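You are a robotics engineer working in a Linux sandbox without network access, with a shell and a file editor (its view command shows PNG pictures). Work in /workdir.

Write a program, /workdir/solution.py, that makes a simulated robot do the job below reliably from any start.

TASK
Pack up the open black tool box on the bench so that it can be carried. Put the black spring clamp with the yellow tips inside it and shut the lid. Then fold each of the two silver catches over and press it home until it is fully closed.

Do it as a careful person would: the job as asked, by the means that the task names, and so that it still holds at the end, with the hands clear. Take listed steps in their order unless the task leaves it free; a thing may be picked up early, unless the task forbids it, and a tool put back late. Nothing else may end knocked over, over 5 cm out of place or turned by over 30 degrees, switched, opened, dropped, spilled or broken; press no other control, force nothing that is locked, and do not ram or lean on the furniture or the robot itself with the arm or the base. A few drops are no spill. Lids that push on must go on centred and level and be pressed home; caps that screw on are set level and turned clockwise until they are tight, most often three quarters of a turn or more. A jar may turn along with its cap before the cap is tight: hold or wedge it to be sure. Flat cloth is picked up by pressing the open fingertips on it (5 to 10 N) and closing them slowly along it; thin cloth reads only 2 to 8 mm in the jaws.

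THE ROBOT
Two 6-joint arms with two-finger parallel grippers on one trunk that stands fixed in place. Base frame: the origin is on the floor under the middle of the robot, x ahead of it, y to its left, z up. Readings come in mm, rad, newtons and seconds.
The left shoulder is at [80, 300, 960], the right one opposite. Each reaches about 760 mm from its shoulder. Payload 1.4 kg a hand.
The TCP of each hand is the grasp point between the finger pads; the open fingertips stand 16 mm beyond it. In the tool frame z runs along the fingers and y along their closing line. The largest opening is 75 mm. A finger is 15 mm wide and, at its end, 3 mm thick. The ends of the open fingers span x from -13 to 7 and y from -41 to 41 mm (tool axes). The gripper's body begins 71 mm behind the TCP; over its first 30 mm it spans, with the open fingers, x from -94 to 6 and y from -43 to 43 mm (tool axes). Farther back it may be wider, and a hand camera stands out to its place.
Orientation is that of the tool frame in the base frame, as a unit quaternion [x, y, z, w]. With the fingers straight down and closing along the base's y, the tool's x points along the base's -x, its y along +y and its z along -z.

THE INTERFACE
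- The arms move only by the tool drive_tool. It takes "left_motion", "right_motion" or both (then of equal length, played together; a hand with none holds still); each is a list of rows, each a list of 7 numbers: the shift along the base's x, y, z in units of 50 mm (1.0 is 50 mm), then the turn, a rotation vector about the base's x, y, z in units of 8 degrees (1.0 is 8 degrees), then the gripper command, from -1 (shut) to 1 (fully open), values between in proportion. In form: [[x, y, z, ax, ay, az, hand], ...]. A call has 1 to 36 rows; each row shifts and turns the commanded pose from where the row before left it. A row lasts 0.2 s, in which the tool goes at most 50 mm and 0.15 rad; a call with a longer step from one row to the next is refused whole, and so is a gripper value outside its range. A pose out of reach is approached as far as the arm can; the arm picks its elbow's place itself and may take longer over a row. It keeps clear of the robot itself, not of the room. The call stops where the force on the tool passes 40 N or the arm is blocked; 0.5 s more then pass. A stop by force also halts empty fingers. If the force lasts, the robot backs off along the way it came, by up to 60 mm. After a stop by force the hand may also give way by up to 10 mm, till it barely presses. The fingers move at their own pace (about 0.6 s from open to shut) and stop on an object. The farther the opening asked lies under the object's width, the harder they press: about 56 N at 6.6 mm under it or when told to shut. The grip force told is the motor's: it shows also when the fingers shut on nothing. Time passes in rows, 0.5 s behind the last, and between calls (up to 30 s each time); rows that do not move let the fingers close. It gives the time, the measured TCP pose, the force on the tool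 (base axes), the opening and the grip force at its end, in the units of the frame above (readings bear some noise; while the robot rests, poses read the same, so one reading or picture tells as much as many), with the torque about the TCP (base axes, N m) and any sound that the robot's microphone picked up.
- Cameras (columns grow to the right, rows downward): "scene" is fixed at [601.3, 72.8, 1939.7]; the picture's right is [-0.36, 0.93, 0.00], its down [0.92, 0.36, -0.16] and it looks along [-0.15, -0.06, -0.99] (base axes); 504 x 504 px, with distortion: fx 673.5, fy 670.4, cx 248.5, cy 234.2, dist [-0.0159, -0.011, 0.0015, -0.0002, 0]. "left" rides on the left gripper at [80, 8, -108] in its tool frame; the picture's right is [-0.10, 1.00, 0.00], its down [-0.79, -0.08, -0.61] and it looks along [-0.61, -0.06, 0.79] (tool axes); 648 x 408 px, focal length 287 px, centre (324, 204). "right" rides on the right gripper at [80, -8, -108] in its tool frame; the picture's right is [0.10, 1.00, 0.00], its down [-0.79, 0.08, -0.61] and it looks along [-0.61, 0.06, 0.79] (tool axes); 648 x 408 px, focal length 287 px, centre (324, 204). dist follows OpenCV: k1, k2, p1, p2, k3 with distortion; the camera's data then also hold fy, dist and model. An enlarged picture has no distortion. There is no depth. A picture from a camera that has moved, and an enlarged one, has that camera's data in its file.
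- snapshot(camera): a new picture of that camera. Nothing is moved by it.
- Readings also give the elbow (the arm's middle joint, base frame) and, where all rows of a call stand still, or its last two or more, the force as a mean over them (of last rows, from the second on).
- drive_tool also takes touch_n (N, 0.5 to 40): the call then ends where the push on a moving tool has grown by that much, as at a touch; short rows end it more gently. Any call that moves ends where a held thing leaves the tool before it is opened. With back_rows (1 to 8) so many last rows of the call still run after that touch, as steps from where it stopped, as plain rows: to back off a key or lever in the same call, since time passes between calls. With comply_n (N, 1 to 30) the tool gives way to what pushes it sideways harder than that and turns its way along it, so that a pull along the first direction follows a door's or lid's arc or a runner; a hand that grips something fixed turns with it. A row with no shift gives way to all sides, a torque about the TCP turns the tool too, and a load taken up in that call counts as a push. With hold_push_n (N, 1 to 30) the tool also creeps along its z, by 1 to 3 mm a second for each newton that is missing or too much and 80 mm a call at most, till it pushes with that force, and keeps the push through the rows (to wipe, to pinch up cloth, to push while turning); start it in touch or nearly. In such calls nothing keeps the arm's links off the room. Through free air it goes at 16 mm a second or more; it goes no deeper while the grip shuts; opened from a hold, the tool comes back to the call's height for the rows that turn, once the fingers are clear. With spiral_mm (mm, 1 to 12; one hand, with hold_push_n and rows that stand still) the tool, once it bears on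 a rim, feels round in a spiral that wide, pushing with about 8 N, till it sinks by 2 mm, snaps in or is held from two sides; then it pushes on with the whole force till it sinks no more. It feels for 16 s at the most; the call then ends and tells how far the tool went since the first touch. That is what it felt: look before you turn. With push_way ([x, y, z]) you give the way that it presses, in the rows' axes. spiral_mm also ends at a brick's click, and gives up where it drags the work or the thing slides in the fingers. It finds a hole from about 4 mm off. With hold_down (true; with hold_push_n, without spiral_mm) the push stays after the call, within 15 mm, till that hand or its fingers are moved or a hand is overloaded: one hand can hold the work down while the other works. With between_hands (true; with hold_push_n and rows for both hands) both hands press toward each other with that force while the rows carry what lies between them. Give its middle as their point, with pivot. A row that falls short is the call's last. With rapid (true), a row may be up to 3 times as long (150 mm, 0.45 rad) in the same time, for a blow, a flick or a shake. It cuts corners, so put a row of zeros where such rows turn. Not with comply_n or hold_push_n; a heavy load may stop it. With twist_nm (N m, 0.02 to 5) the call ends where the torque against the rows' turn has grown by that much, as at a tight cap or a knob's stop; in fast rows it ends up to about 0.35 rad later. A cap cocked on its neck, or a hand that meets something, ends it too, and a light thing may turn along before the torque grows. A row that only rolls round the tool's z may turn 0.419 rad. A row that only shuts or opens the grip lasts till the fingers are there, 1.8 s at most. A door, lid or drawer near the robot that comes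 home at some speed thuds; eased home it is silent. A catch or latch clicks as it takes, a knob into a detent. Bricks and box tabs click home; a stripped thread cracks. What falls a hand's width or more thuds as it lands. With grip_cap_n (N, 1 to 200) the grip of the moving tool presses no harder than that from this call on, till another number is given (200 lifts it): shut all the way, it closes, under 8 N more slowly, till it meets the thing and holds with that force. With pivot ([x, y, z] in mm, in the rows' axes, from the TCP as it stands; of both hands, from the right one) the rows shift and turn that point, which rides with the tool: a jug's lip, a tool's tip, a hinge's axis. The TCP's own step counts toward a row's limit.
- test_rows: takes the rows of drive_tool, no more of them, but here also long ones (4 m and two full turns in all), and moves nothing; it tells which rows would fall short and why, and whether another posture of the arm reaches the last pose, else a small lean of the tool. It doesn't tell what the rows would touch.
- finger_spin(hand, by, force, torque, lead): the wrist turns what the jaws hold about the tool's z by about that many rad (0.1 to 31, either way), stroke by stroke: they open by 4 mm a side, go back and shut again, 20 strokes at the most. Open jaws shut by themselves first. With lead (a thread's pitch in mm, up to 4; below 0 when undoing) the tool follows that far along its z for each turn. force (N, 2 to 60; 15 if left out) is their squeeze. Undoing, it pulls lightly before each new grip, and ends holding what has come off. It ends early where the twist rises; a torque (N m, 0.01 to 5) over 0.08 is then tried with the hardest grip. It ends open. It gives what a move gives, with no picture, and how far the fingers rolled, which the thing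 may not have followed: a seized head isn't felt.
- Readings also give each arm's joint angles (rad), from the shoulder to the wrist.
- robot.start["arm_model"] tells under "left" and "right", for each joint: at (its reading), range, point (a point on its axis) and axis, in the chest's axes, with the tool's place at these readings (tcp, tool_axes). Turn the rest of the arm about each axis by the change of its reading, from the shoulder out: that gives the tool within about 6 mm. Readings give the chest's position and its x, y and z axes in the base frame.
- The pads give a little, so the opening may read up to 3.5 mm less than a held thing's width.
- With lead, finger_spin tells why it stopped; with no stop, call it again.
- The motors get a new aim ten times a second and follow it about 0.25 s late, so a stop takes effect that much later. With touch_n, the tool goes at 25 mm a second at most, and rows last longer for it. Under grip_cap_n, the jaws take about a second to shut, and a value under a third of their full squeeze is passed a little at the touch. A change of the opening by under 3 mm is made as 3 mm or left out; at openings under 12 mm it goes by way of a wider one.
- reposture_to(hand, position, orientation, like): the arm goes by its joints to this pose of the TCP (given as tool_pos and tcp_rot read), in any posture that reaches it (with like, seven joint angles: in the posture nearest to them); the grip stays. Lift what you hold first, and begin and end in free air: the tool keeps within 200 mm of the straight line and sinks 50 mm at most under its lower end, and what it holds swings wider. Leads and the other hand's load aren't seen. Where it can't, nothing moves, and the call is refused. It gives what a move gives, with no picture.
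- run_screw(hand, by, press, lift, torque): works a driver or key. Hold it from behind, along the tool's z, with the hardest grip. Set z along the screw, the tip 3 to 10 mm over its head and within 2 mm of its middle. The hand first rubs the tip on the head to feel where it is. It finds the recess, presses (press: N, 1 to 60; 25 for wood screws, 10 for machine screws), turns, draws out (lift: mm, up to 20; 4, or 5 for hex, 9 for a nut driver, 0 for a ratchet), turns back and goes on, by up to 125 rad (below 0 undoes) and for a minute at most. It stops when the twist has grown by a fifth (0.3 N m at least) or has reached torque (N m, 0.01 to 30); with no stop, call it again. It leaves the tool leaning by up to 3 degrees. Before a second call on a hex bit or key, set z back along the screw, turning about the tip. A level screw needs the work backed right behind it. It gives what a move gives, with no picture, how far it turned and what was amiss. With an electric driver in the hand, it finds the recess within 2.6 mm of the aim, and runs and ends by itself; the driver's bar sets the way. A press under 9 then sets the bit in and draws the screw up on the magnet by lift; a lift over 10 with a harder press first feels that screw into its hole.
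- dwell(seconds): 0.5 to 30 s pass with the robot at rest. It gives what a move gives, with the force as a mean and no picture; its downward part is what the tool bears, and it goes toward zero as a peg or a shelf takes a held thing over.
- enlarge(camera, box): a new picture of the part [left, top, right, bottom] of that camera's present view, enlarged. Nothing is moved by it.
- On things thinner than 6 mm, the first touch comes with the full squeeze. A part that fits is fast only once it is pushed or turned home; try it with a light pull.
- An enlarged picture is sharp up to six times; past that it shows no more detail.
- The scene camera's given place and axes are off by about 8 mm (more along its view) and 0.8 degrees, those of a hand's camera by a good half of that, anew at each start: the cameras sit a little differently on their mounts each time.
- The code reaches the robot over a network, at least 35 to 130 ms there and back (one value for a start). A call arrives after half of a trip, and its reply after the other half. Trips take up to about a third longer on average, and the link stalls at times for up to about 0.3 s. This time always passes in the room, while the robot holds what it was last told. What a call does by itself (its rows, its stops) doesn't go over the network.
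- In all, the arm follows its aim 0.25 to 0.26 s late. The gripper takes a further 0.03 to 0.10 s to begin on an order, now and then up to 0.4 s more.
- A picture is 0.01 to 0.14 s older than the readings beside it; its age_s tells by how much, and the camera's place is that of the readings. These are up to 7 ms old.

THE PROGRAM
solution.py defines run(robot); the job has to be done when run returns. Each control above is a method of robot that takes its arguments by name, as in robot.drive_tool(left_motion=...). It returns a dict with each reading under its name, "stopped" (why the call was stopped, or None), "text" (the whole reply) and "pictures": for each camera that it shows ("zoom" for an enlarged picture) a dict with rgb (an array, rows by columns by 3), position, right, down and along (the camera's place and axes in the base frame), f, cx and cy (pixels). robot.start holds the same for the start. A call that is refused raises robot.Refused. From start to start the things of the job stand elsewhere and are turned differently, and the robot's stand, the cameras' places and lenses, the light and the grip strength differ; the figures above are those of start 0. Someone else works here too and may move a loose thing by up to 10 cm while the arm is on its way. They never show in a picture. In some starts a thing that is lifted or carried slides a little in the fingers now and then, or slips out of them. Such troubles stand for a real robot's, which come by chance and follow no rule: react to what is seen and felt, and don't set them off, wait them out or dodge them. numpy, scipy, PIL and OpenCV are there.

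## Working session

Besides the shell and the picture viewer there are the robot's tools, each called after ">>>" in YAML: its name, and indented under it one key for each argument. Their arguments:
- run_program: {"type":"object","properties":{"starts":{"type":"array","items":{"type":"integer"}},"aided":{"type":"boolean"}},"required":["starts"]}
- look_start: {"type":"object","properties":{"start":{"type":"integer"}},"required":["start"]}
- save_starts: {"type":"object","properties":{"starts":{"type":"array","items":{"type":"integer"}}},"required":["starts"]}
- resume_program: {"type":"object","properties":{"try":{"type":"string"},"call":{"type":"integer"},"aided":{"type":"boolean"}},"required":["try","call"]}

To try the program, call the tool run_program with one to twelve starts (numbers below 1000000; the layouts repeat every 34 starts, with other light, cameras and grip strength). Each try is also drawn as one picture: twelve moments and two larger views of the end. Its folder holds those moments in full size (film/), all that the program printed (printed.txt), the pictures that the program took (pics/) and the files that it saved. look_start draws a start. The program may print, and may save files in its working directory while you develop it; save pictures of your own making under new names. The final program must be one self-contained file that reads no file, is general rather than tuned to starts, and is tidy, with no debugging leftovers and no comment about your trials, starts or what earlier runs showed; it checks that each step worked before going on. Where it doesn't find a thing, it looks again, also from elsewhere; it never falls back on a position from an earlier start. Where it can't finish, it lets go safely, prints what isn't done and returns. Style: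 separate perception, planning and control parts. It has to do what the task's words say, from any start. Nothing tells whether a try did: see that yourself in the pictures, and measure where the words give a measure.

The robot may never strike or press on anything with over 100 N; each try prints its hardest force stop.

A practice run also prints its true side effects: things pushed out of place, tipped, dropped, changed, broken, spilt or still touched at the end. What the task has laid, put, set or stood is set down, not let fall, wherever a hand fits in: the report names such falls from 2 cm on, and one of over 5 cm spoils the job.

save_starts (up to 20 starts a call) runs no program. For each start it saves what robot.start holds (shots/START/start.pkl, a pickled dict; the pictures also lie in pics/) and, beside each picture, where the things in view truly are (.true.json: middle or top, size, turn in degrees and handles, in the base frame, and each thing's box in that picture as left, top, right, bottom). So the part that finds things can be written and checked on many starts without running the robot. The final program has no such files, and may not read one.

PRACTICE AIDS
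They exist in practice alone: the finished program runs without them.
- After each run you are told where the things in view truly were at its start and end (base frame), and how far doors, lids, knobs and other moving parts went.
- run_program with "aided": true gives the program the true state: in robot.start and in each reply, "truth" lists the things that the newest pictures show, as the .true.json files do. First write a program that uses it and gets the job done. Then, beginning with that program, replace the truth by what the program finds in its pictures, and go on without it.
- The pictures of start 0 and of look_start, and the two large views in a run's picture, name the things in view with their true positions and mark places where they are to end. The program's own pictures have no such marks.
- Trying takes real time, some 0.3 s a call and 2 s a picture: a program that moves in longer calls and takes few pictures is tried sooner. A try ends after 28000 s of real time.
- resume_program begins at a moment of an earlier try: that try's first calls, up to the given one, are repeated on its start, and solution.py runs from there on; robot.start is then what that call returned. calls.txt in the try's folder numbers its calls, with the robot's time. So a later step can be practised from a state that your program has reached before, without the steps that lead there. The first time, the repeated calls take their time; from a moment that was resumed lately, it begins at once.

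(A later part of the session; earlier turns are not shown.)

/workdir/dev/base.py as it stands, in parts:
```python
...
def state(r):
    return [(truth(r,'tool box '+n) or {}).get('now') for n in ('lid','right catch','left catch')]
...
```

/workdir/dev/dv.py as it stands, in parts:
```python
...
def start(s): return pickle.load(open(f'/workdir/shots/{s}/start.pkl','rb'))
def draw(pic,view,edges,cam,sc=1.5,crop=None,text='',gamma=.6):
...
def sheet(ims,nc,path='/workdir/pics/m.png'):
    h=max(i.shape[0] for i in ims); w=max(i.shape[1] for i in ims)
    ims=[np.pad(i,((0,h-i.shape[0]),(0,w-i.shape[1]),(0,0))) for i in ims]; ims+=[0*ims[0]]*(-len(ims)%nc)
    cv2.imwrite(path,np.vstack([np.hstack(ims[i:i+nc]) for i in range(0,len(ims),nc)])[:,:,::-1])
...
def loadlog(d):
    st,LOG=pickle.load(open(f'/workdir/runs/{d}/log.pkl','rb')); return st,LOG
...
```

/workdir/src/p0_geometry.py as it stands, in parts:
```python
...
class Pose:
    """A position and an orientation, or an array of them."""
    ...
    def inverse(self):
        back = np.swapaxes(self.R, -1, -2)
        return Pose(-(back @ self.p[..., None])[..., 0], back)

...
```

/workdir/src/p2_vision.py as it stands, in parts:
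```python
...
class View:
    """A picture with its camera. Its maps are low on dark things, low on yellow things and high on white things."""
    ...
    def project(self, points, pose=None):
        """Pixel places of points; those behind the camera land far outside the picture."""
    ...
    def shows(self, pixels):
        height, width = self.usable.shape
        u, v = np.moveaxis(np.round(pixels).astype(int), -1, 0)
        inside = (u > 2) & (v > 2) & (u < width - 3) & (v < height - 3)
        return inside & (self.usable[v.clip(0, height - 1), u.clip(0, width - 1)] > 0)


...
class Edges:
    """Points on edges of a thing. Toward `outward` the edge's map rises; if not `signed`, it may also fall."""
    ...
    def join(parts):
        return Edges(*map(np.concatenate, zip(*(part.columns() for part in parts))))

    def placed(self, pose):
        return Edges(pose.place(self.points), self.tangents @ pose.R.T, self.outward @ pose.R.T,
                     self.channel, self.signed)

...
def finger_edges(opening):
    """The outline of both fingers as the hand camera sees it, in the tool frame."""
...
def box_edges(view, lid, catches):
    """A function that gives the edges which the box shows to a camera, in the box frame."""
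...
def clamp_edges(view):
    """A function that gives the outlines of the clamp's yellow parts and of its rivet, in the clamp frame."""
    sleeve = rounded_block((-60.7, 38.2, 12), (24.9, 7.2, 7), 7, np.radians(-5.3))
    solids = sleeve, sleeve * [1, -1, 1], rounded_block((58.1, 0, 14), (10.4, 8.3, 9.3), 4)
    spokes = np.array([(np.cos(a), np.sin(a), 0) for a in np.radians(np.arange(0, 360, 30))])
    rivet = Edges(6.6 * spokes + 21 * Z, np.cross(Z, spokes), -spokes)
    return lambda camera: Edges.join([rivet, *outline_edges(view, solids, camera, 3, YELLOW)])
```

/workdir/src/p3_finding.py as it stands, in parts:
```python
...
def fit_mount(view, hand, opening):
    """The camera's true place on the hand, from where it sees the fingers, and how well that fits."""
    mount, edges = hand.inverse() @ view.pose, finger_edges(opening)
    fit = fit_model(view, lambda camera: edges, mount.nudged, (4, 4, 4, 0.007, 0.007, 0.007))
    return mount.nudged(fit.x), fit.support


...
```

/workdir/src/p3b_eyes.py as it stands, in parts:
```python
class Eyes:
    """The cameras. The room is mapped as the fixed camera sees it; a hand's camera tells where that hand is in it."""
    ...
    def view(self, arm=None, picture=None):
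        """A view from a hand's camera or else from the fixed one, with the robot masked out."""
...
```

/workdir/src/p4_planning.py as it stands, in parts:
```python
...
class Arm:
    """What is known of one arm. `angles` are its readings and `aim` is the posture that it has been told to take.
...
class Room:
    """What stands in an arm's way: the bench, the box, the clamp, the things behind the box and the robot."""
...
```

>>> run_program:
  starts: [0]
  aided: true

```text
start 0: the program ran to its end; ended at 220 s after 133 calls; force stops 0; side effects: none; picture: runs/012_start0/film.png
truly, at the start (base frame, mm): spring clamp middle [617.0, 238.0, 873.0], turned -115.0 degrees; tool box middle [570.0, 15.0, 921.0], turned 180.0 degrees; tool box lid middle [570.0, -159.0, 1079.0], turned to 105.0 degrees (shut 0.0, open 105.0); tool box left catch middle [682.0, 155.0, 939.0], turned to 100.0 degrees (shut 0.0, open 100.0); tool box right catch middle [458.0, 155.0, 939.0], turned to 100.0 degrees (shut 0.0, open 100.0); a tuning peg middle [483.0, -315.0, 939.0], turned to -0.0 degrees (shut -180.0, open 180.0); microfibre cloth middle [415.0, -457.0, 863.0], its own corners [[487.0, -537.0, 863.0], [494.0, -390.0, 866.0], [347.0, -380.0, 866.0], [340.0, -527.0, 864.0]], 100% lying open; low e tuning peg middle [483.0, -365.0, 939.0], turned to -180.0 degrees (shut -180.0, open 180.0); b tuning peg middle [597.0, -315.0, 939.0], turned to -90.0 degrees (shut -180.0, open 180.0); top e tuning peg middle [597.0, -365.0, 939.0], turned to 0.0 degrees (shut -180.0, open 180.0); cork neck rest middle [540.0, -530.0, 893.0], turned 90.0 degrees; marker pen middle [730.0, 200.0, 869.0], turned 90.0 degrees
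truly, at the end (base frame, mm): tool box middle [570.0, 12.0, 921.0], turned -176.0 degrees; tool box lid middle [569.0, 15.0, 1026.0], turned to -0.0 degrees (shut 0.0, open 105.0); tool box left catch middle [673.0, 133.0, 986.0], turned to 0.0 degrees (shut 0.0, open 100.0); tool box right catch middle [449.0, 115.0, 986.0], turned to 0.0 degrees (shut 0.0, open 100.0); d tuning peg middle [483.0, -265.0, 939.0], turned to 90.0 degrees (shut -180.0, open 180.0); a tuning peg middle [483.0, -315.0, 939.0], turned to -0.0 degrees (shut -180.0, open 180.0); low e tuning peg middle [483.0, -365.0, 939.0], turned to -180.0 degrees (shut -180.0, open 180.0); g tuning peg middle [597.0, -265.0, 939.0], turned to 0.0 degrees (shut -180.0, open 180.0); b tuning peg middle [597.0, -315.0, 939.0], turned to -90.0 degrees (shut -180.0, open 180.0); top e tuning peg middle [597.0, -365.0, 939.0], turned to 0.0 degrees (shut -180.0, open 180.0); microfibre cloth middle [415.0, -457.0, 863.0], its own corners [[487.0, -537.0, 863.0], [494.0, -390.0, 866.0], [347.0, -380.0, 866.0], [340.0, -527.0, 864.0]], 100% lying open; marker pen middle [730.0, 200.0, 869.0], turned 90.0 degrees
truly, parts that move: tool box lid turns from 0 (shut) to 105 (open) degrees: 105 at the start, -0 to 105 on the way, -0 at the end; tool box left catch turns from 0 (shut) to 100 (open) degrees: 100 at the start, 0 to 100 on the way, 0 at the end; tool box right catch turns from 0 (shut) to 100 (open) degrees: 100 at the start, -0 to 100 on the way, 0 at the end; a tuning peg turns from -180 (shut) to 180 (open) degrees: -0 at the start, -0 to -0 on the way, -0 at the end; low e tuning peg turns from -180 (shut) to 180 (open) degrees: -180 at the start, -180 to -180 on the way, -180 at the end; b tuning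 peg turns from -180 (shut) to 180 (open) degrees: -90 at the start, -90 to -90 on the way, -90 at the end; top e tuning peg turns from -180 (shut) to 180 (open) degrees: 0 at the start, 0 to 0 on the way, 0 at the end; d tuning peg turns from -180 (shut) to 180 (open) degrees: 90 at the start, 90 to 90 on the way, 90 at the end
```

```bash
cd /workdir/runs/012_start0; ls; cut -c1-210 dbg.txt
```

```text
calls.txt
dbg.txt
film
film.png
log.pkl
pics
printed.txt
solution.py
[0] survey
  [1/p1] find_box  -> True [(0.83, 356), (0.8, 357)]  TRUE box [570.  15.] 180.0 [105.0, 100.0, 100.0] 1.0s
    [2] follow l at [-198.  325.  152.] err [-1.   0.4 -2.9] 0.5d F [-0. -0. -3.] w 75 
    [3] follow r at [-283. -382.  152.] err [-1.6 -0.2 -1.6] 0.4d F [ 2.  2. -2.] w 75 
[3] stow_clamp
[3] find_clamp
[3] take_bearings left
    [4] grip l 75 -> 74.9
    [5] follow l at [-150.  331.  246.] err [-0.4 -0.1  2.8] 0.4d F [ 1. -1.  0.] w 75 
  [6/p2] watch_box  -> 0.0 [(0.83, 373), (0.83, 373)]  TRUE box [570.  15.] 180.0 [105.0, 100.0, 100.0] 0.3s
  [7/p3] sight_box left -> True [(0.91, 207), (0.38, 120)] hand+=[-3.2 20.1 -3.3  0.4 -0.4  0.8] TRUE box [570.  15.] 180.0 [105.0, 100.0, 100.0] 0.2s
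  [8/p4] find_clamp  -> True [(0.93, 123), (0.92, 123), (0.39, 123)]  TRUE box [570.  15.] 180.0 [105.0, 100.0, 100.0] clamp err [-0.6 -0.9 -0.3] 1.9s
[8] take_clamp
    grasp site [-48. -35.] lean 8 tilt 16 clamp [ 24.2 225.1   0. ] -116 litter 3
    [9] grip l 46 -> 46.0
    [10] follow l at [  2. 274. 104.] err [-0.9  0.2  4.7] 1.0d F [-12.   3.  -5.] w 46 
[10] close_in 0
    [11] follow l at [  4. 274.  99.] err [ 0.9  0.6 -0.6] 0.4d F [-10.   2.  -2.] w 46 
  [12/p5] sight_clamp left -> True [(0.7, 127), (0.7, 127), (0.69, 127)] hand+=[ 4.8 -6.   6.   0.   0.   0. ] TRUE box [570.  15.] 180.0 [105.0, 100.0, 100.0] clamp err [-0.6  0.8  0.8] 0.8s
[12] close_in 2
    [13] follow l at [  7. 277.  46.] err [ 1.  -1.7 -2.6] 0.6d F [ 2. -1.  1.] w 46 
  [14/p6] sight_clamp left -> True [(0.63, 93), (0.62, 93), (0.38, 61)] hand+=[-1.  -0.7  2.   0.   0.   0. ] TRUE box [570.  15.] 180.0 [105.0, 100.0, 100.0] clamp err [-0.6  0.8  1.6] 0.7s
    [15] follow l at [  7. 279.  47.] err [ 0.6 -0.  -1.5] 0.2d F [ 6. -1.  0.] w 46 
    [16] follow l at [  3. 278.  45.] err [-2.5 -1.  -3.2] 0.5d F [-0. -1. -1.] w 46 
    [17] follow l at [  9. 278.  53.] err [ 2.5 -1.   4.2] 0.7d F [ 3. -1.  1.] w 46 
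    [18] follow l at [ 11. 286.  25.] err [0.3 1.7 3.3] 0.5d F [-1. -1.  2.] w 46 touch
    [19] grip l 29 -> 29.1
    [20] follow l at [ 11. 285.  23.] err [0.4 0.  3.7] 0.4d F [-4.  0. -0.] w 29 touch
    [21] grip l 0 -> 14.8
    [22] follow l at [  2. 282.  40.] err [-3.1  3.1 -8.9] 1.1d F [ 1.  0. -3.] w 15 
[22] lay_clamp
  [23/p7] held_pose left -> [-1.4 -8.9 -2.8 -7.1 -4.   4.7] [(0.67, 70)] hand+=[0. 0. 0. 0. 0. 0.] TRUE box [570.  15.] 180.0 [105.0, 100.0, 100.0] 0.1s
    [24] follow l at [  6. 245. 153.] err [-1.9 -0.3  4.6] 0.2d F [15. -3.  4.] w 15 
    [25] follow l at [-15.  53. 246.] err [ 0.6 -0.6  4.3] 0.5d F [ 9. -6.  6.] w 15 
    [26] follow l at [-41.  33. 189.] err [-3.2  1.5 -3.3] 0.8d F [ 5. -3.  3.] w 15 
  [27/p8] held_pose left -> [ 1.1 -0.7 -0.9 -0.8 -0.2  0.5] [(0.66, 71)] hand+=[0. 0. 0. 0. 0. 0.] TRUE box [570.  15.] 180.0 [105.0, 100.0, 100.0] 0.1s
  [28/p9] watch_box  -> 0.0 [(0.85, 321), (0.85, 321)]  TRUE box [570.  15.] 180.0 [105.0, 100.0, 100.0] 0.3s
    [29] follow l at [-36.  30.  47.] err [ 2.  -1.4  4.3] 1.1d F [ 3. -3.  0.] w 15 
    [30] follow l at [-37.  30.  31.] err [ 1.2 -0.8  7.2] 0.9d F [-0.  0.  3.] w 15 touch
    [31] follow l at [-36.  30.  30.] err [ 0.2 -0.2  0. ] 0.2d F [-5.  3. -1.] w 15 touch
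    [32] grip l 41 -> 40.8
    [33] follow l at [-35.  31. 190.] err [ 2.5 -0.3 -3. ] 0.4d F [ 6. -4.  2.] w 41 
[33] find_clamp
[33] take_bearings left
    [34] grip l 75 -> 74.9
    [35] follow l at [-148.  332.  247.] err [0.7 0.9 3.8] 0.5d F [4. 1. 4.] w 75 
  [36/p10] watch_box  -> 0.0 [(0.83, 373), (0.83, 373)]  TRUE box [570.  15.] -180.0 [105.0, 100.0, 100.0] 0.3s
  [37/p11] sight_box left -> True [(0.92, 215), (0.34, 120)] hand+=[-2.8  6.2 -7.3  0.   0.1 -0.1] TRUE box [570.  15.] -180.0 [105.0, 100.0, 100.0] 0.2s
  [38/p12] find_clamp  -> True [(0.84, 120), (0.5, 120), (0.37, 120)]  TRUE box [570.  15.] -180.0 [105.0, 100.0, 100.0] clamp err [-0.2 -0.7  0.4] 1.7s
[38] shut_lid
[38] lower_lid
[38] take_bearings right
    [39] grip r 75 -> 74.9
    [40] follow r at [-259. -315.  217.] err [2.3 0.1 1.2] 0.4d F [-1. -1. -2.] w 75 
    [41] follow r at [-275. -251.  273.] err [ 0.6 -0.2  0.7] 0.2d F [ 2. -2. -2.] w 75 
    [42] follow r at [-297. -165.  299.] err [-2.6 -0.6 -1. ] 0.3d F [2. 1. 4.] w 75 
  [43/p13] watch_box  -> 0.0 [(0.83, 373), (0.83, 373)]  TRUE box [570.  15.] -180.0 [105.0, 100.0, 100.0] 0.3s
   creep [  79.4   -8.  -107. ]
  [44/p14] sight_box right -> True [(0.9, 216), (0.77, 120)] hand+=[-3.9 11.8  1.3  2.  -0.5 -2.4] TRUE box [570.  15.] -180.0 [105.0, 100.0, 100.0] 0.2s
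    [45] follow r at [-259. -160.  292.] err [ 0.4 -0.8  2. ] 0.7d F [2. 0. 3.] w 75 
    [46] follow r at [-240. -178.  286.] err [-0.   0.2  0.1] 0.3d F [2. 1. 2.] w 75 
   creep [  80.5   -7.6 -106.6]
  [47/p15] sight_box right -> False [(0.67, 120), (0.82, 33)] hand+=[0. 0. 0. 0. 0. 0.] TRUE box [570.  15.] -180.0 [105.0, 100.0, 100.0] 0.1s
    [48] follow r at [-185. -177.  282.] err [-0.4  1.3 -3.9] 0.4d F [-2. -1. -2.] w 75 
    [49] follow r at [-184.   63.  173.] err [ 0.5  1.  -6.5] 2.3d F [-0. -2. -1.] w 75 touch
   !! call 50 None ["right joints allow a turn about the tool's z of: [3.491, -0.524]", 'heard: click']
    [50] follow r at [-239.   62.  172.] err [ 0.5 -0.2 -7.4] 1.6d F [ 2.  2. -2.] w 75 touch
[50] take_bearings right
    [51] grip r 75 -> 74.9
    [52] follow r at [-301. -151.  287.] err [ 0.9 -2.3  1.9] 0.4d F [1. 5. 2.] w 75 
  [53/p16] watch_box  -> 17.565889221928995 [(0.65, 207), (0.64, 207)]  TRUE box [558.  17.] -179.0 [-0.0, 100.0, 100.0] 0.3s
   creep [  79.1   -7.8 -106.8]
  [54/p17] sight_box right -> False [(0.6, 120), (0.43, 154)] hand+=[0. 0. 0. 0. 0. 0.] TRUE box [558.  17.] -179.0 [-0.0, 100.0, 100.0] 0.2s
    [55] follow r at [-267. -181.  302.] err [-1.   2.6  0.4] 0.4d F [-0.  3.  2.] w 75 
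  [56/p18] watch_box  -> 0.0 [(0.65, 207), (0.65, 207)]  TRUE box [558.  17.] -179.0 [-0.0, 100.0, 100.0] 0.3s
   creep [  80.3   -7.5 -107. ]
  [57/p19] sight_box right -> True [(0.6, 157), (0.67, 120)] hand+=[-1.1  8.4  0.5 -0.5  1.   0.3] TRUE box [558.  17.] -179.0 [-0.0, 100.0, 100.0] 0.1s
[57] close_catch 0
[57] take_bearings left
    [58] grip l 75 -> 74.9
    [59] follow l at [-143.  336.  244.] err [-0.5  0.2  0.6] 0.4d F [5. 3. 3.] w 75 
  [60/p20] watch_box  -> 0.0 [(0.65, 207), (0.65, 207)]  TRUE box [558.  17.] -179.0 [-0.0, 100.0, 100.0] 0.3s
  [61/p21] sight_box left -> True [(0.64, 343), (0.66, 120)] hand+=[-2.1  0.1  3.3  0.4 -0.1 -0.1] TRUE box [558.  17.] -179.0 [-0.0, 100.0, 100.0] 0.2s
    [62] grip l 0 -> 0.0
    [63] follow l at [-123.  216.   47.] err [-3.  -0.2 -1.3] 0.6d F [0. 2. 4.] w 0 
  [64/p22] sight_box left -> True [(0.62, 153)] hand+=[ 3.5 -1.7  1.6 -0.3  0.3  0.1] TRUE box [558.  17.] -179.0 [-0.0, 100.0, 100.0] 0.1s
    [65] follow l at [-119.  216.   50.] err [ 0.6 -0.5  1.2] 0.5d F [-1. -0.  2.] w 0 
    [66] follow l at [-119.  158.   49.] err [ 0.6  1.  -4. ] 0.8d F [ 2.  1. -3.] w 0 
    [67] follow l at [-119.  137.  139.] err [ 0.4  1.  -1.2] 0.4d F [-0.  2. -4.] w 0 touch
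[67] stand_off left
    [68] follow l at [-122.  144.  141.] err [-2.2 -1.9 -3.6] 0.8d F [ 2. -2. -5.] w 0 
    [69] follow l at [-122.  144.  141.] err [-1.9 -1.4 -3.8] 1.2d F [-4. -1. -0.] w 0 
    [70] follow l at [-119.  148.  143.] err [ 1.3  1.3 -1.3] 1.0d F [ 2.  0. -3.] w 0 
    [71] follow l at [-120.  147.  143.] err [-0.5  1.1 -2.2] 0.8d F [ 0.  0. -4.] w 0 
[71] come_up_to right
    [72] grip r 0 -> 0.0
    [73] follow r at [-176. -155.  210.] err [-0.4 -1.1 -0.7] 0.4d F [-4.  0. -2.] w 0 
    [74] follow r at [-138. -165.  171.] err [ 1.1 -0.6  0.2] 0.5d F [-3.  1. -1.] w 0 
    [75] follow r at [-119. -161.  151.] err [-0.8  0.3 -3.3] 0.5d F [-2.  1. -0.] w 0 
[75] stand_off right
    [76] follow r at [-116. -131.  154.] err [2.7 0.4 0.2] 0.5d F [ 4. -3.  0.] w 0 
    [77] follow r at [-119. -132.  154.] err [-0.9 -0.3 -0.1] 0.2d F [ 4. -3. -0.] w 0 
    press axes [ 50. -86. -14.] [  7.  96. -26.]
     [78] press l [-113.8  129.8  140.4] F [-1.  1. -3.] off 18 r [-120.6 -114.5  149.5] F [ 1. -0. -2.] off 4
     [79] press l [-114.1  128.8  140.9] F [-1.  4. -1.] off 21 r [-120.4 -110.3  150.5] F [ 3. -2.  0.] off 6
     [80] press l [-118.3  121.8  140.7] F [-1.  2. -2.] off 21 r [-122.  -106.4  151.8] F [-1. -0. -2.] off 6
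     [81] press l [-119.2  118.7  140.7] F [-2.  5. -2.] off 24 r [-122.2 -103.7  154.2] F [-2. -1. -1.] off 5
     [82] press l [-119.2  118.   141. ] F [-6.  9. -2.] off 28 r [-121.9 -103.4  154. ] F [ 2. -7.  1.] off 8
     [83] press l [-120.4  110.8  138.7] F [-6.  8. -2.] off 30 r [-120.6 -102.7  153.9] F [-5. -4. -1.] off 11
     [84] press l [-117.   110.3  139.2] F [-6. 10. -3.] off 36 r [-117.9 -102.1  154. ] F [-3. -6. -0.] off 15
     [85] press l [-115.7  108.5  139.5] F [-5. 12. -4.] off 41 r [-116.7 -101.4  154. ] F [-3. -7. -1.] off 19
   !! call 86 None ["left joints allow a turn about the tool's z of: [0.349, -3.665]", "right joints allow a turn about the tool's z of: [1.92, -2.269]", 'heard: click']
     [86] press l [-115.4  107.3  139.8] F [-5. 14. -2.] off 47 r [-116.3 -101.1  154. ] F [-3. -9. -0.] off 24
     [87] press l [-109.8  129.1  152.3] F [ 1. -2. -1.] off 5 r [-120.7 -115.5  152. ] F [ 1. -0.  0.] off 3
    press -> True
[87] back_off left
    [88] follow l at [-116.  173.  165.] err [ 1.7 -0.1 10.9] 2.3d F [-0. -1. -2.] w 0 
[88] back_off right
    [89] follow r at [-123. -162.  159.] err [-1.5 -0.6  2.6] 0.9d F [-4.  3. -1.] w 0 
[89] close_catch 1
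[89] take_bearings left
    [90] grip l 75 -> 74.9
    [91] follow l at [-144.  334.  243.] err [ 0.   1.4 -1.5] 0.2d F [ 0. -1. -2.] w 75 
  [92/p23] watch_box  -> 12.211055484370089 [(0.66, 208), (0.66, 208)]  TRUE box [564.  11.] -177.0 [-0.0, 0.0, 100.0] 0.3s
  [93/p24] sight_box left -> True [(0.65, 272), (0.64, 120)] hand+=[-3.7  0.7 -2.   0.4  0.  -0.5] TRUE box [564.  11.] -177.0 [-0.0, 0.0, 100.0] 0.2s
    [94] grip l 0 -> 0.0
    [95] follow l at [108. 214.  53.] err [ 1.4 -3.   4. ] 0.4d F [-5.  0.  3.] w 0 
  [96/p25] sight_box left -> True [(0.52, 143)] hand+=[ 3.8 -5.3 -0.3 -0.3  0.7 -0.4] TRUE box [564.  11.] -177.0 [-0.0, 0.0, 100.0] 0.1s
    [97] follow l at [106. 216.  46.] err [-0.9 -1.2 -3.3] 1.1d F [ 1. -1. -1.] w 0 
    [98] follow l at [106. 217.  45.] err [-0.3  0.7 -3.6] 0.8d F [ 2.  0. -1.] w 0 
    [99] follow l at [105. 217.  45.] err [-0.9 -0.2 -3.9] 0.6d F [ 7.  1. -3.] w 0 
    [100] follow l at [107. 159.  51.] err [ 0.9  1.3 -2.2] 0.4d F [ 4.  1. -4.] w 0 
    [101] follow l at [105. 137. 139.] err [-1.1 -0.5 -1.7] 0.5d F [ 1.  1. -2.] w 0 touch
[101] stand_off left
    [102] follow l at [105. 145. 141.] err [-1.3 -2.1 -3.9] 0.8d F [ 2. -1. -0.] w 0 
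    [103] follow l at [105. 145. 141.] err [-1.1 -1.6 -3.9] 1.1d F [ 7. -0. -2.] w 0 
    [104] follow l at [106. 147. 143.] err [-0.6  0.4 -1.9] 0.3d F [-1. -2. -5.] w 0 
    [105] follow l at [106. 147. 142.] err [-0.3 -0.3 -1.4] 0.3d F [ 2.  0. -1.] w 0 
[105] come_up_to right
    [106] grip r 0 -> 0.0
    [107] follow r at [-101. -161.  173.] err [ 1.2 -1.4 -3.4] 0.6d F [ 4. -2. -3.] w 0 
    [108] follow r at [  36. -186.  219.] err [-1.4  0.   6.3] 0.8d F [-2.  1. -1.] w 0 
    [109] follow r at [ 101. -159.  155.] err [-0.3  1.6  0.4] 0.3d F [-8.  0.  1.] w 0 
[109] stand_off right
    [110] follow r at [ 101. -131.  153.] err [ 0.3 -0.2 -1.2] 0.7d F [ 1. -1.  0.] w 0 
    press axes [ 38. -92. -13.] [ 32.  91. -26.]
     [111] press l [109.9 128.9 140.6] F [ 0.  1. -2.] off 21 r [ 102.4 -104.4  144.3] F [-3. -1. -1.] off 7
     [112] press l [109.2 127.4 140.6] F [ 0.  3. -4.] off 26 r [ 99.7 -93.6 149.9] F [-5. -1. -2.] off 7
     [113] press l [108.8 126.9 140.4] F [-4.  5. -2.] off 35 r [100.  -92.4 151.1] F [-7. -4. -1.] off 17
     [114] press l [108.5 125.7 140.9] F [-3.  7. -3.] off 44 r [101.3 -91.4 151.8] F [-8. -6. -1.] off 28
     [115] press l [108.5 124.6 140.7] F [-5.  8. -3.] off 53 r [101.9 -90.4 152. ] F [-3. -8.  1.] off 39
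     [116] press l [109.3 123.8 140.9] F [-3. 10. -1.] off 64 r [103.3 -89.4 152.1] F [  0. -10.   2.] off 51
     [117] press l [109.2 123.1 140.9] F [-6. 12. -2.] off 74 r [104.5 -88.1 151.9] F [ -3. -12.   2.] off 62
     [118] press l [109.9 122.2 140.7] F [-2. 15. -1.] off 85 r [106.  -87.2 152.5] F [ -8. -16.  -1.] off 74
   !! call 119 None ["left joints allow a turn about the tool's z of: [0.349, -3.84]", "right joints allow a turn about the tool's z of: [1.047, -0.349]", 'heard: click']
     [119] press l [107.3 114.2 139.2] F [-2. 14. -2.] off 89 r [109.3 -84.3 152.5] F [ -4. -15.   2.] off 86
     [120] press l [111.8 130.6 141. ] F [ 4. -0. -2.] off 19 r [ 108.  -112.2  139.6] F [-8.  2. -3.] off 9
    press -> True
[120] back_off left
    [121] follow l at [108. 178. 154.] err [ 1.6  2.5 10.8] 2.8d F [-0. -1. -1.] w 0 
[121] back_off right
    [122] follow r at [ 102. -155.  145.] err [-0.7  2.3  1.2] 0.8d F [-7. -0. -0.] w 0 
[122] clear_hands
[122] take_bearings left
    [123] grip l 75 -> 74.9
    [124] follow l at [-146.  335.  252.] err [-7.  -1.   6.9] 1.0d F [4. 1. 3.] w 75 
  [125/p26] watch_box  -> 11.059929822429751 [(0.66, 207), (0.66, 207)]  TRUE box [570.  12.] -176.0 [-0.0, 0.0, 0.0] 0.3s
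  [126/p27] sight_box left -> True [(0.65, 210), (0.66, 120)] hand+=[-4.4  4.8  2.3  0.8 -0.8  0.2] TRUE box [570.  12.] -176.0 [-0.0, 0.0, 0.0] 0.2s
[126] take_bearings right
    [127] grip r 75 -> 74.9
    [128] follow r at [-274. -182.  305.] err [ 0.9 -1.7 -1.2] 0.9d F [ 0.  2. -1.] w 75 
  [129/p28] watch_box  -> 0.0 [(0.65, 207), (0.65, 207)]  TRUE box [570.  12.] -176.0 [-0.0, 0.0, 0.0] 0.3s
   creep [  79.3   -7.7 -106.7]
  [130/p29] sight_box right -> False [(0.93, 120), (0.4, 137)] hand+=[0. 0. 0. 0. 0. 0.] TRUE box [570.  12.] -176.0 [-0.0, 0.0, 0.0] 0.2s
    [131] follow r at [-223. -238.  298.] err [ 0.   2.  -0.2] 0.5d F [0. 1. 2.] w 75 
  [132/p30] watch_box  -> 0.0 [(0.65, 207), (0.65, 207)]  TRUE box [570.  12.] -176.0 [-0.0, 0.0, 0.0] 0.3s
   creep [  79.1   -7.5 -106.9]
  [133/p31] sight_box right -> True [(0.57, 162)] hand+=[ 0.5 -5.7 -0.6 -1.  -1.  -0.1] TRUE box [570.  12.] -176.0 [-0.0, 0.0, 0.0] 0.1s
```

View /workdir/runs/012_start0/film.png

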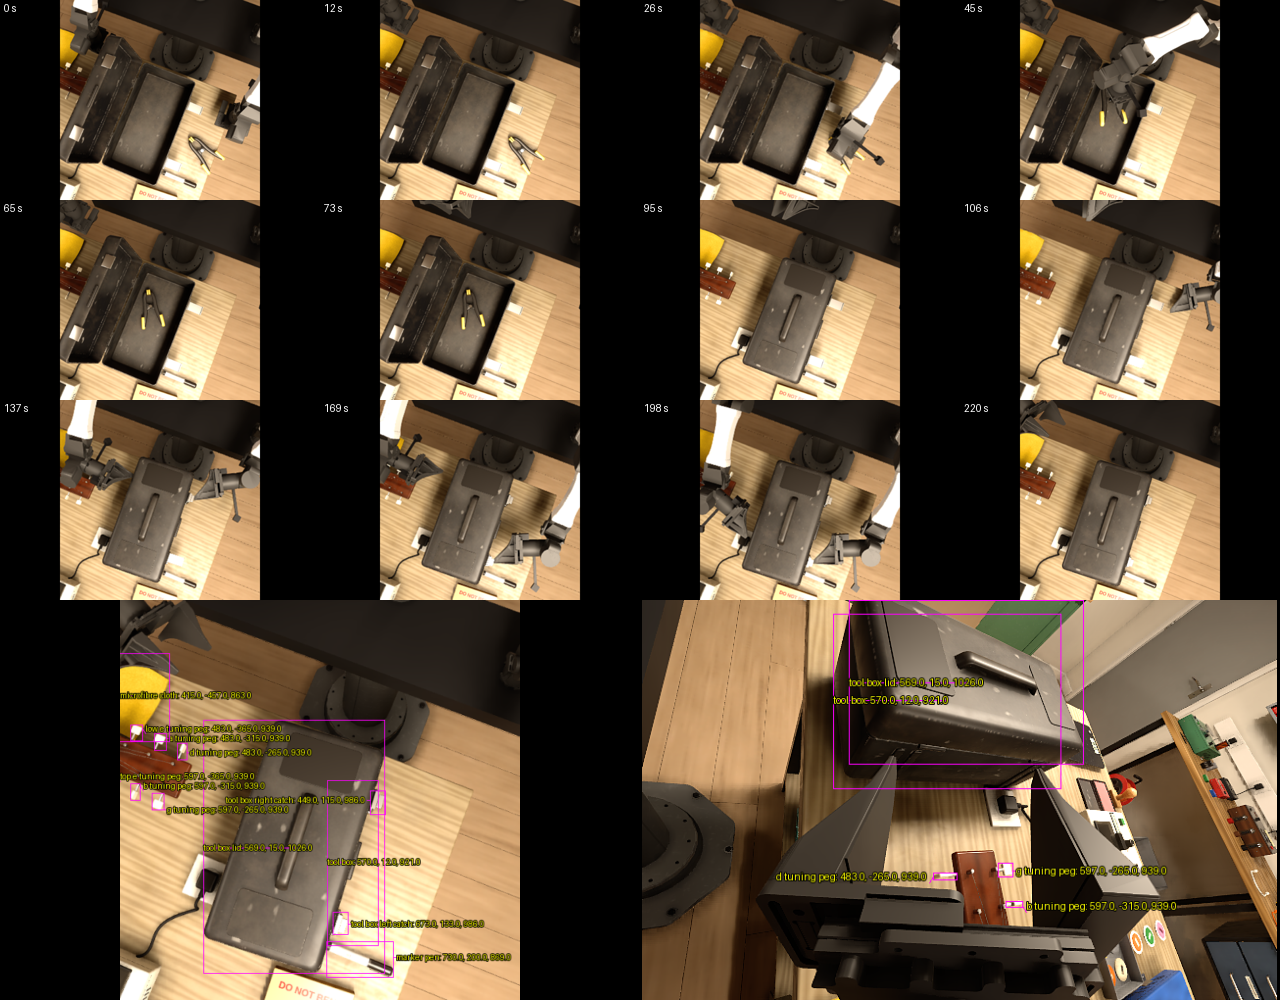

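```bash
cd /workdir
cat >> dev/dv.py <<'EOF'
def restore(st,state):
    arms=[Arm(st,'left'),Arm(st,'right')]; room=Room(arms,state['box'] and Pose(*state['box'])); room.clamp=state['clamp'] and Pose(*state['clamp']); room.lid=state['lid']; room.catches=list(state['catches']); room.litter=state['litter']
    for a,d in zip(arms,state['arms']):
        for k,v in d.items(): setattr(a,k,Pose(*v) if isinstance(v,tuple) else (v if v.ndim else v.item()))
    return room
def replay(st,e,when='after'):
    room=restore(st,e[when]); eyes=Eyes(None,room); eyes.scene_pose=e['scene'] and Pose(*e['scene']); eyes.picture=lambda c:e['pic']
    arm=e['side'] and room.arms[e['side']=='right']; return room,eyes,arm
def overlay(st,e,sc=1,crop=None):
    room,eyes,arm=replay(st,e); v=eyes.view(arm); cam=room.box.inverse()@v.pose; ed=[box_edges(v,room.lid,room.catches)(cam).placed(room.box)]
    if room.clamp: ed.append(clamp_edges(v)(room.clamp.inverse()@v.pose).placed(room.clamp))
    if arm:
        full=View(e['pic'],v.pose); ed=Edges.join(ed); ed=ed[v.shows(v.project(ed.points))]; ed=[ed,finger_edges(arm.opening).placed(arm.pose)]; v=full
    return draw(e['pic'],v,Edges.join(ed),v.pose,sc,crop,f"p{e['n']} {e['name']} {e['side']}")
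def show(run,ns,nc=2,sc=1.1):
    st,LOG=loadlog(run); sheet([overlay(st,e,sc) for n in ns for e in LOG if e['n']==n],nc)
EOF
cd dev; python3 -c "
from dv import *
show('012_start0',[3,14,21,17,22,16],2,1.15)
st,LOG=loadlog('012_start0')
for e in LOG[::4]: print(e['n'],[(a['sag']*1000).round() for a in e['after']['arms']])"
```

```text
1 [array([0., 0., 0., 0., 0., 0.]), array([0., 0., 0., 0., 0., 0.])]
5 [array([ -4.,  18., -24.,  12.,  -5.,   5.]), array([ 1.,  1., -9.,  2.,  0.,  1.])]
9 [array([ -1.,  -1., -10., -15.,  -6.,   5.]), array([ 1.,  1., -9.,  2.,  0.,  1.])]
13 [array([ 1., -3.,  4., -1.,  2.,  3.]), array([-2.,  6., -9.,  7., -2.,  5.])]
17 [array([ 1., -3.,  4., -1.,  2.,  3.]), array([ 4.,  6., -4.,  0., -0., -2.])]
21 [array([ 0.,  2., -0.,  4.,  2., -4.]), array([-7., -1.,  3., -7., -4.,  2.])]
25 [array([ 0.,  9., -9., 14.,  2.,  9.]), array([ -1.,   3.,   1., -10.,  -3.,  -9.])]
29 [array([-7.,  3., -6., -0., -8., 14.]), array([  7.,  -3.,  -4.,  -9.,   7., -12.])]
```

View /workdir/pics/m.png

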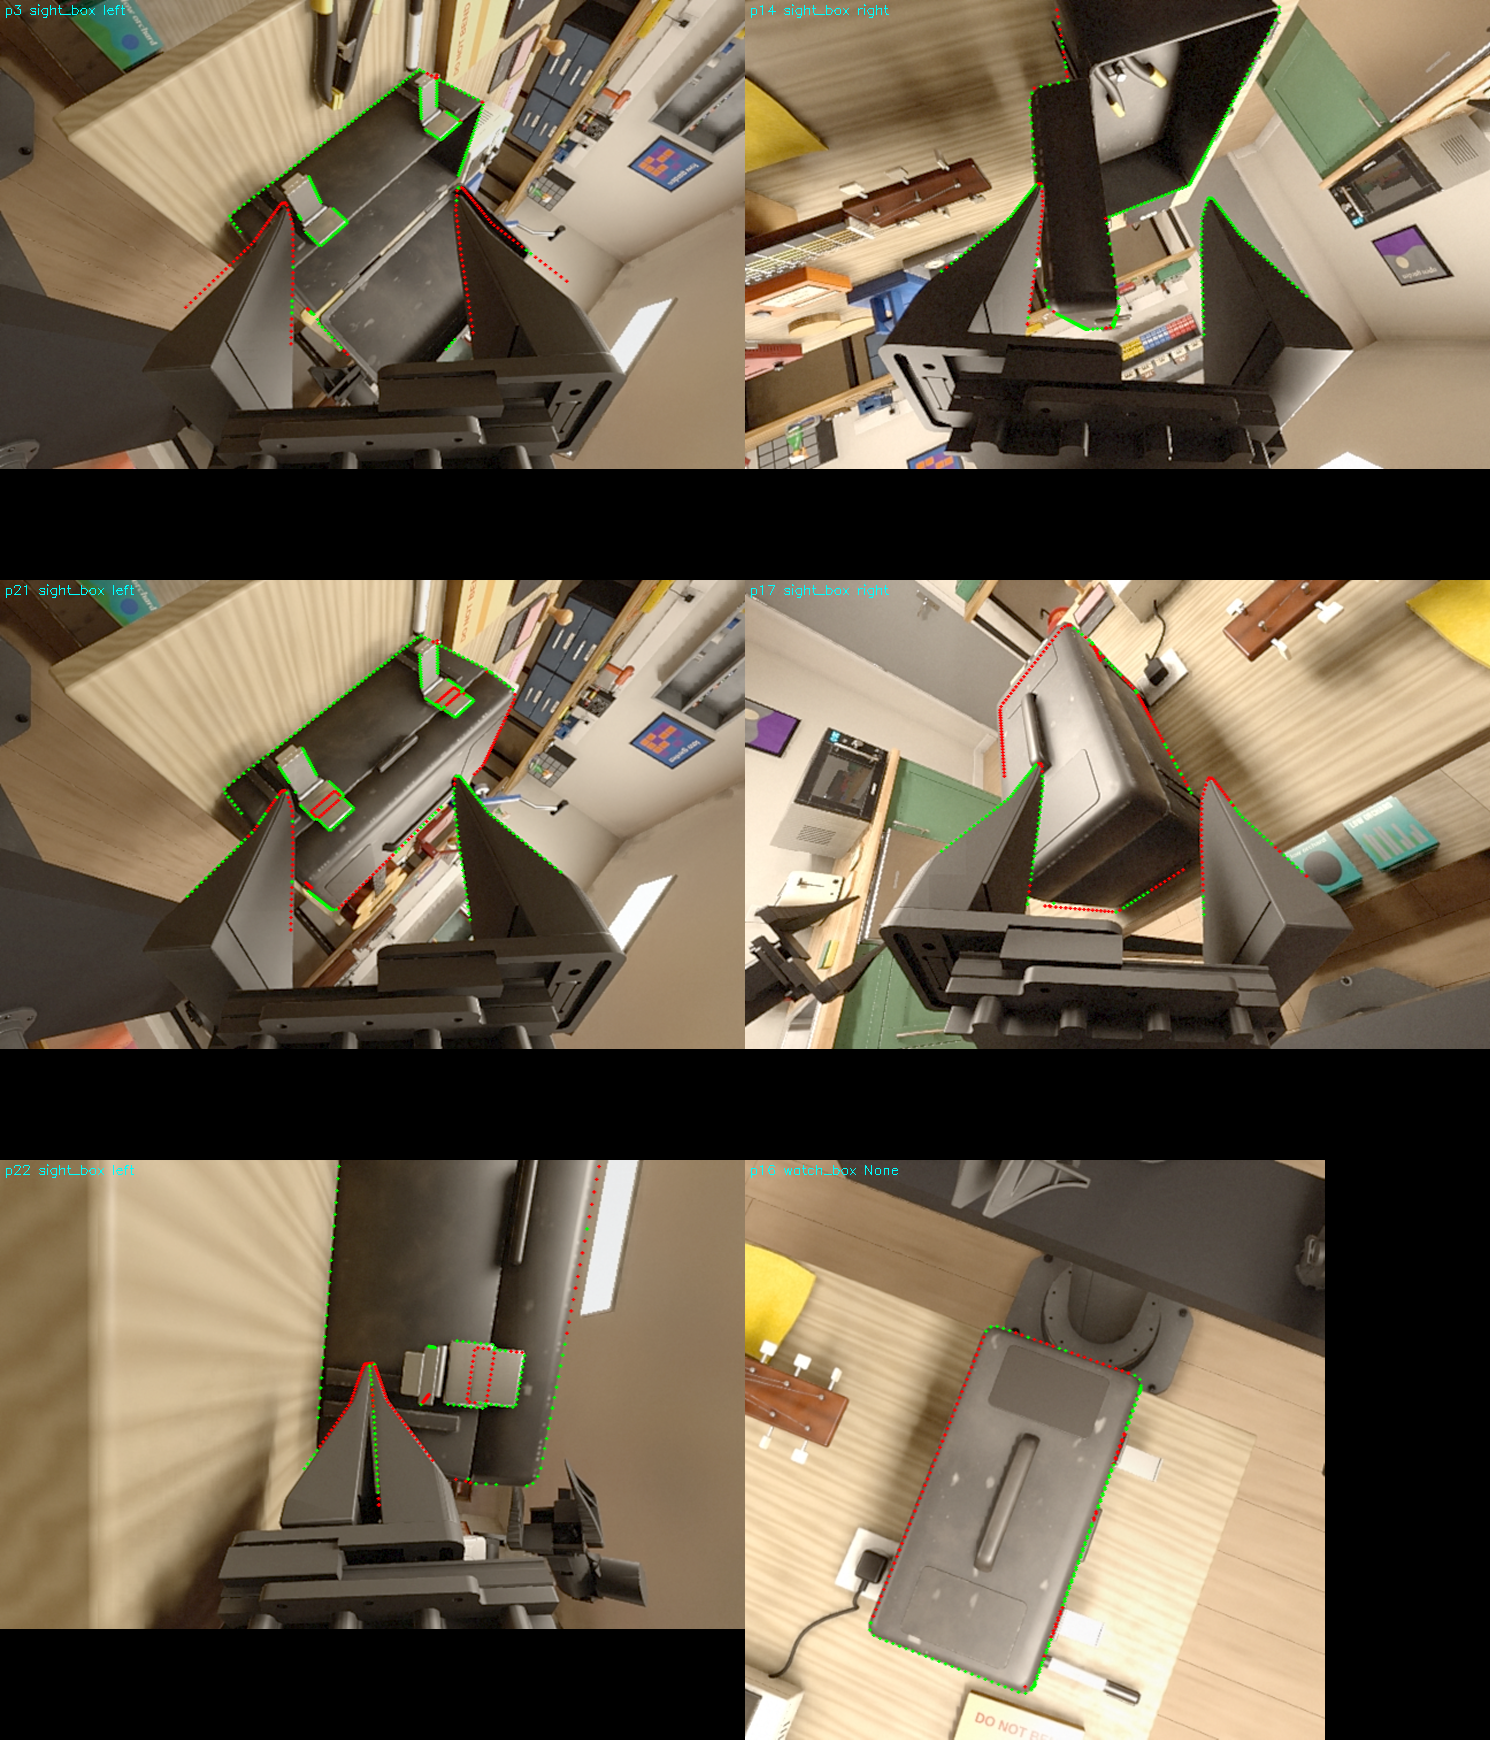

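```bash
cd /workdir/dev; python3 -c "
from dv import *
st,LOG=loadlog('012_start0'); E={e['n']:e for e in LOG}
sheet([overlay(st,E[27],2.2,(180,20,500,300)),overlay(st,E[17],2.2,(180,20,500,300)),overlay(st,E[25],2.2,(280,20,600,300)),overlay(st,E[16],2.2,(80,130,400,410))],2)
for s in range(0,34):
    st=start(s); out=[]
    for side in ('left','right'):
        a=Arm(st,side); m,sup=fit_mount(View(st['pictures'][side]),a.pose,a.opening); out.append(round(sup,2))
    print(s,*out,end=' | ')
"
```

```text
0 0.98 0.95 | 1 0.92 0.96 | 2 0.97 0.96 | 3 0.98 0.94 | 4 0.97 0.94 | 5 0.92 0.95 | 6 0.96 0.94 | 7 0.97 0.95 | 8 0.96 0.98 | 9 0.99 0.95 | 10 0.96 0.94 | 11 0.97 0.97 | 12 0.94 0.96 | 13 0.99 0.96 | 14 0.95 0.97 | 15 0.87 0.96 | 16 0.93 0.95 | 17 0.97 0.96 | 18 0.98 0.97 | 19 0.98 0.95 | 20 0.98 0.95 | 21 0.96 0.96 | 22 0.95 0.95 | 23 0.94 0.93 | 24 0.93 0.93 | 25 0.93 0.97 | 26 0.92 0.93 | 27 0.89 0.94 | 28 0.94 0.96 | 29 0.93 0.96 | 30 0.98 0.94 | 31 0.95 0.96 | 32 0.95 0.97 | 33 0.92 0.97 | 
```

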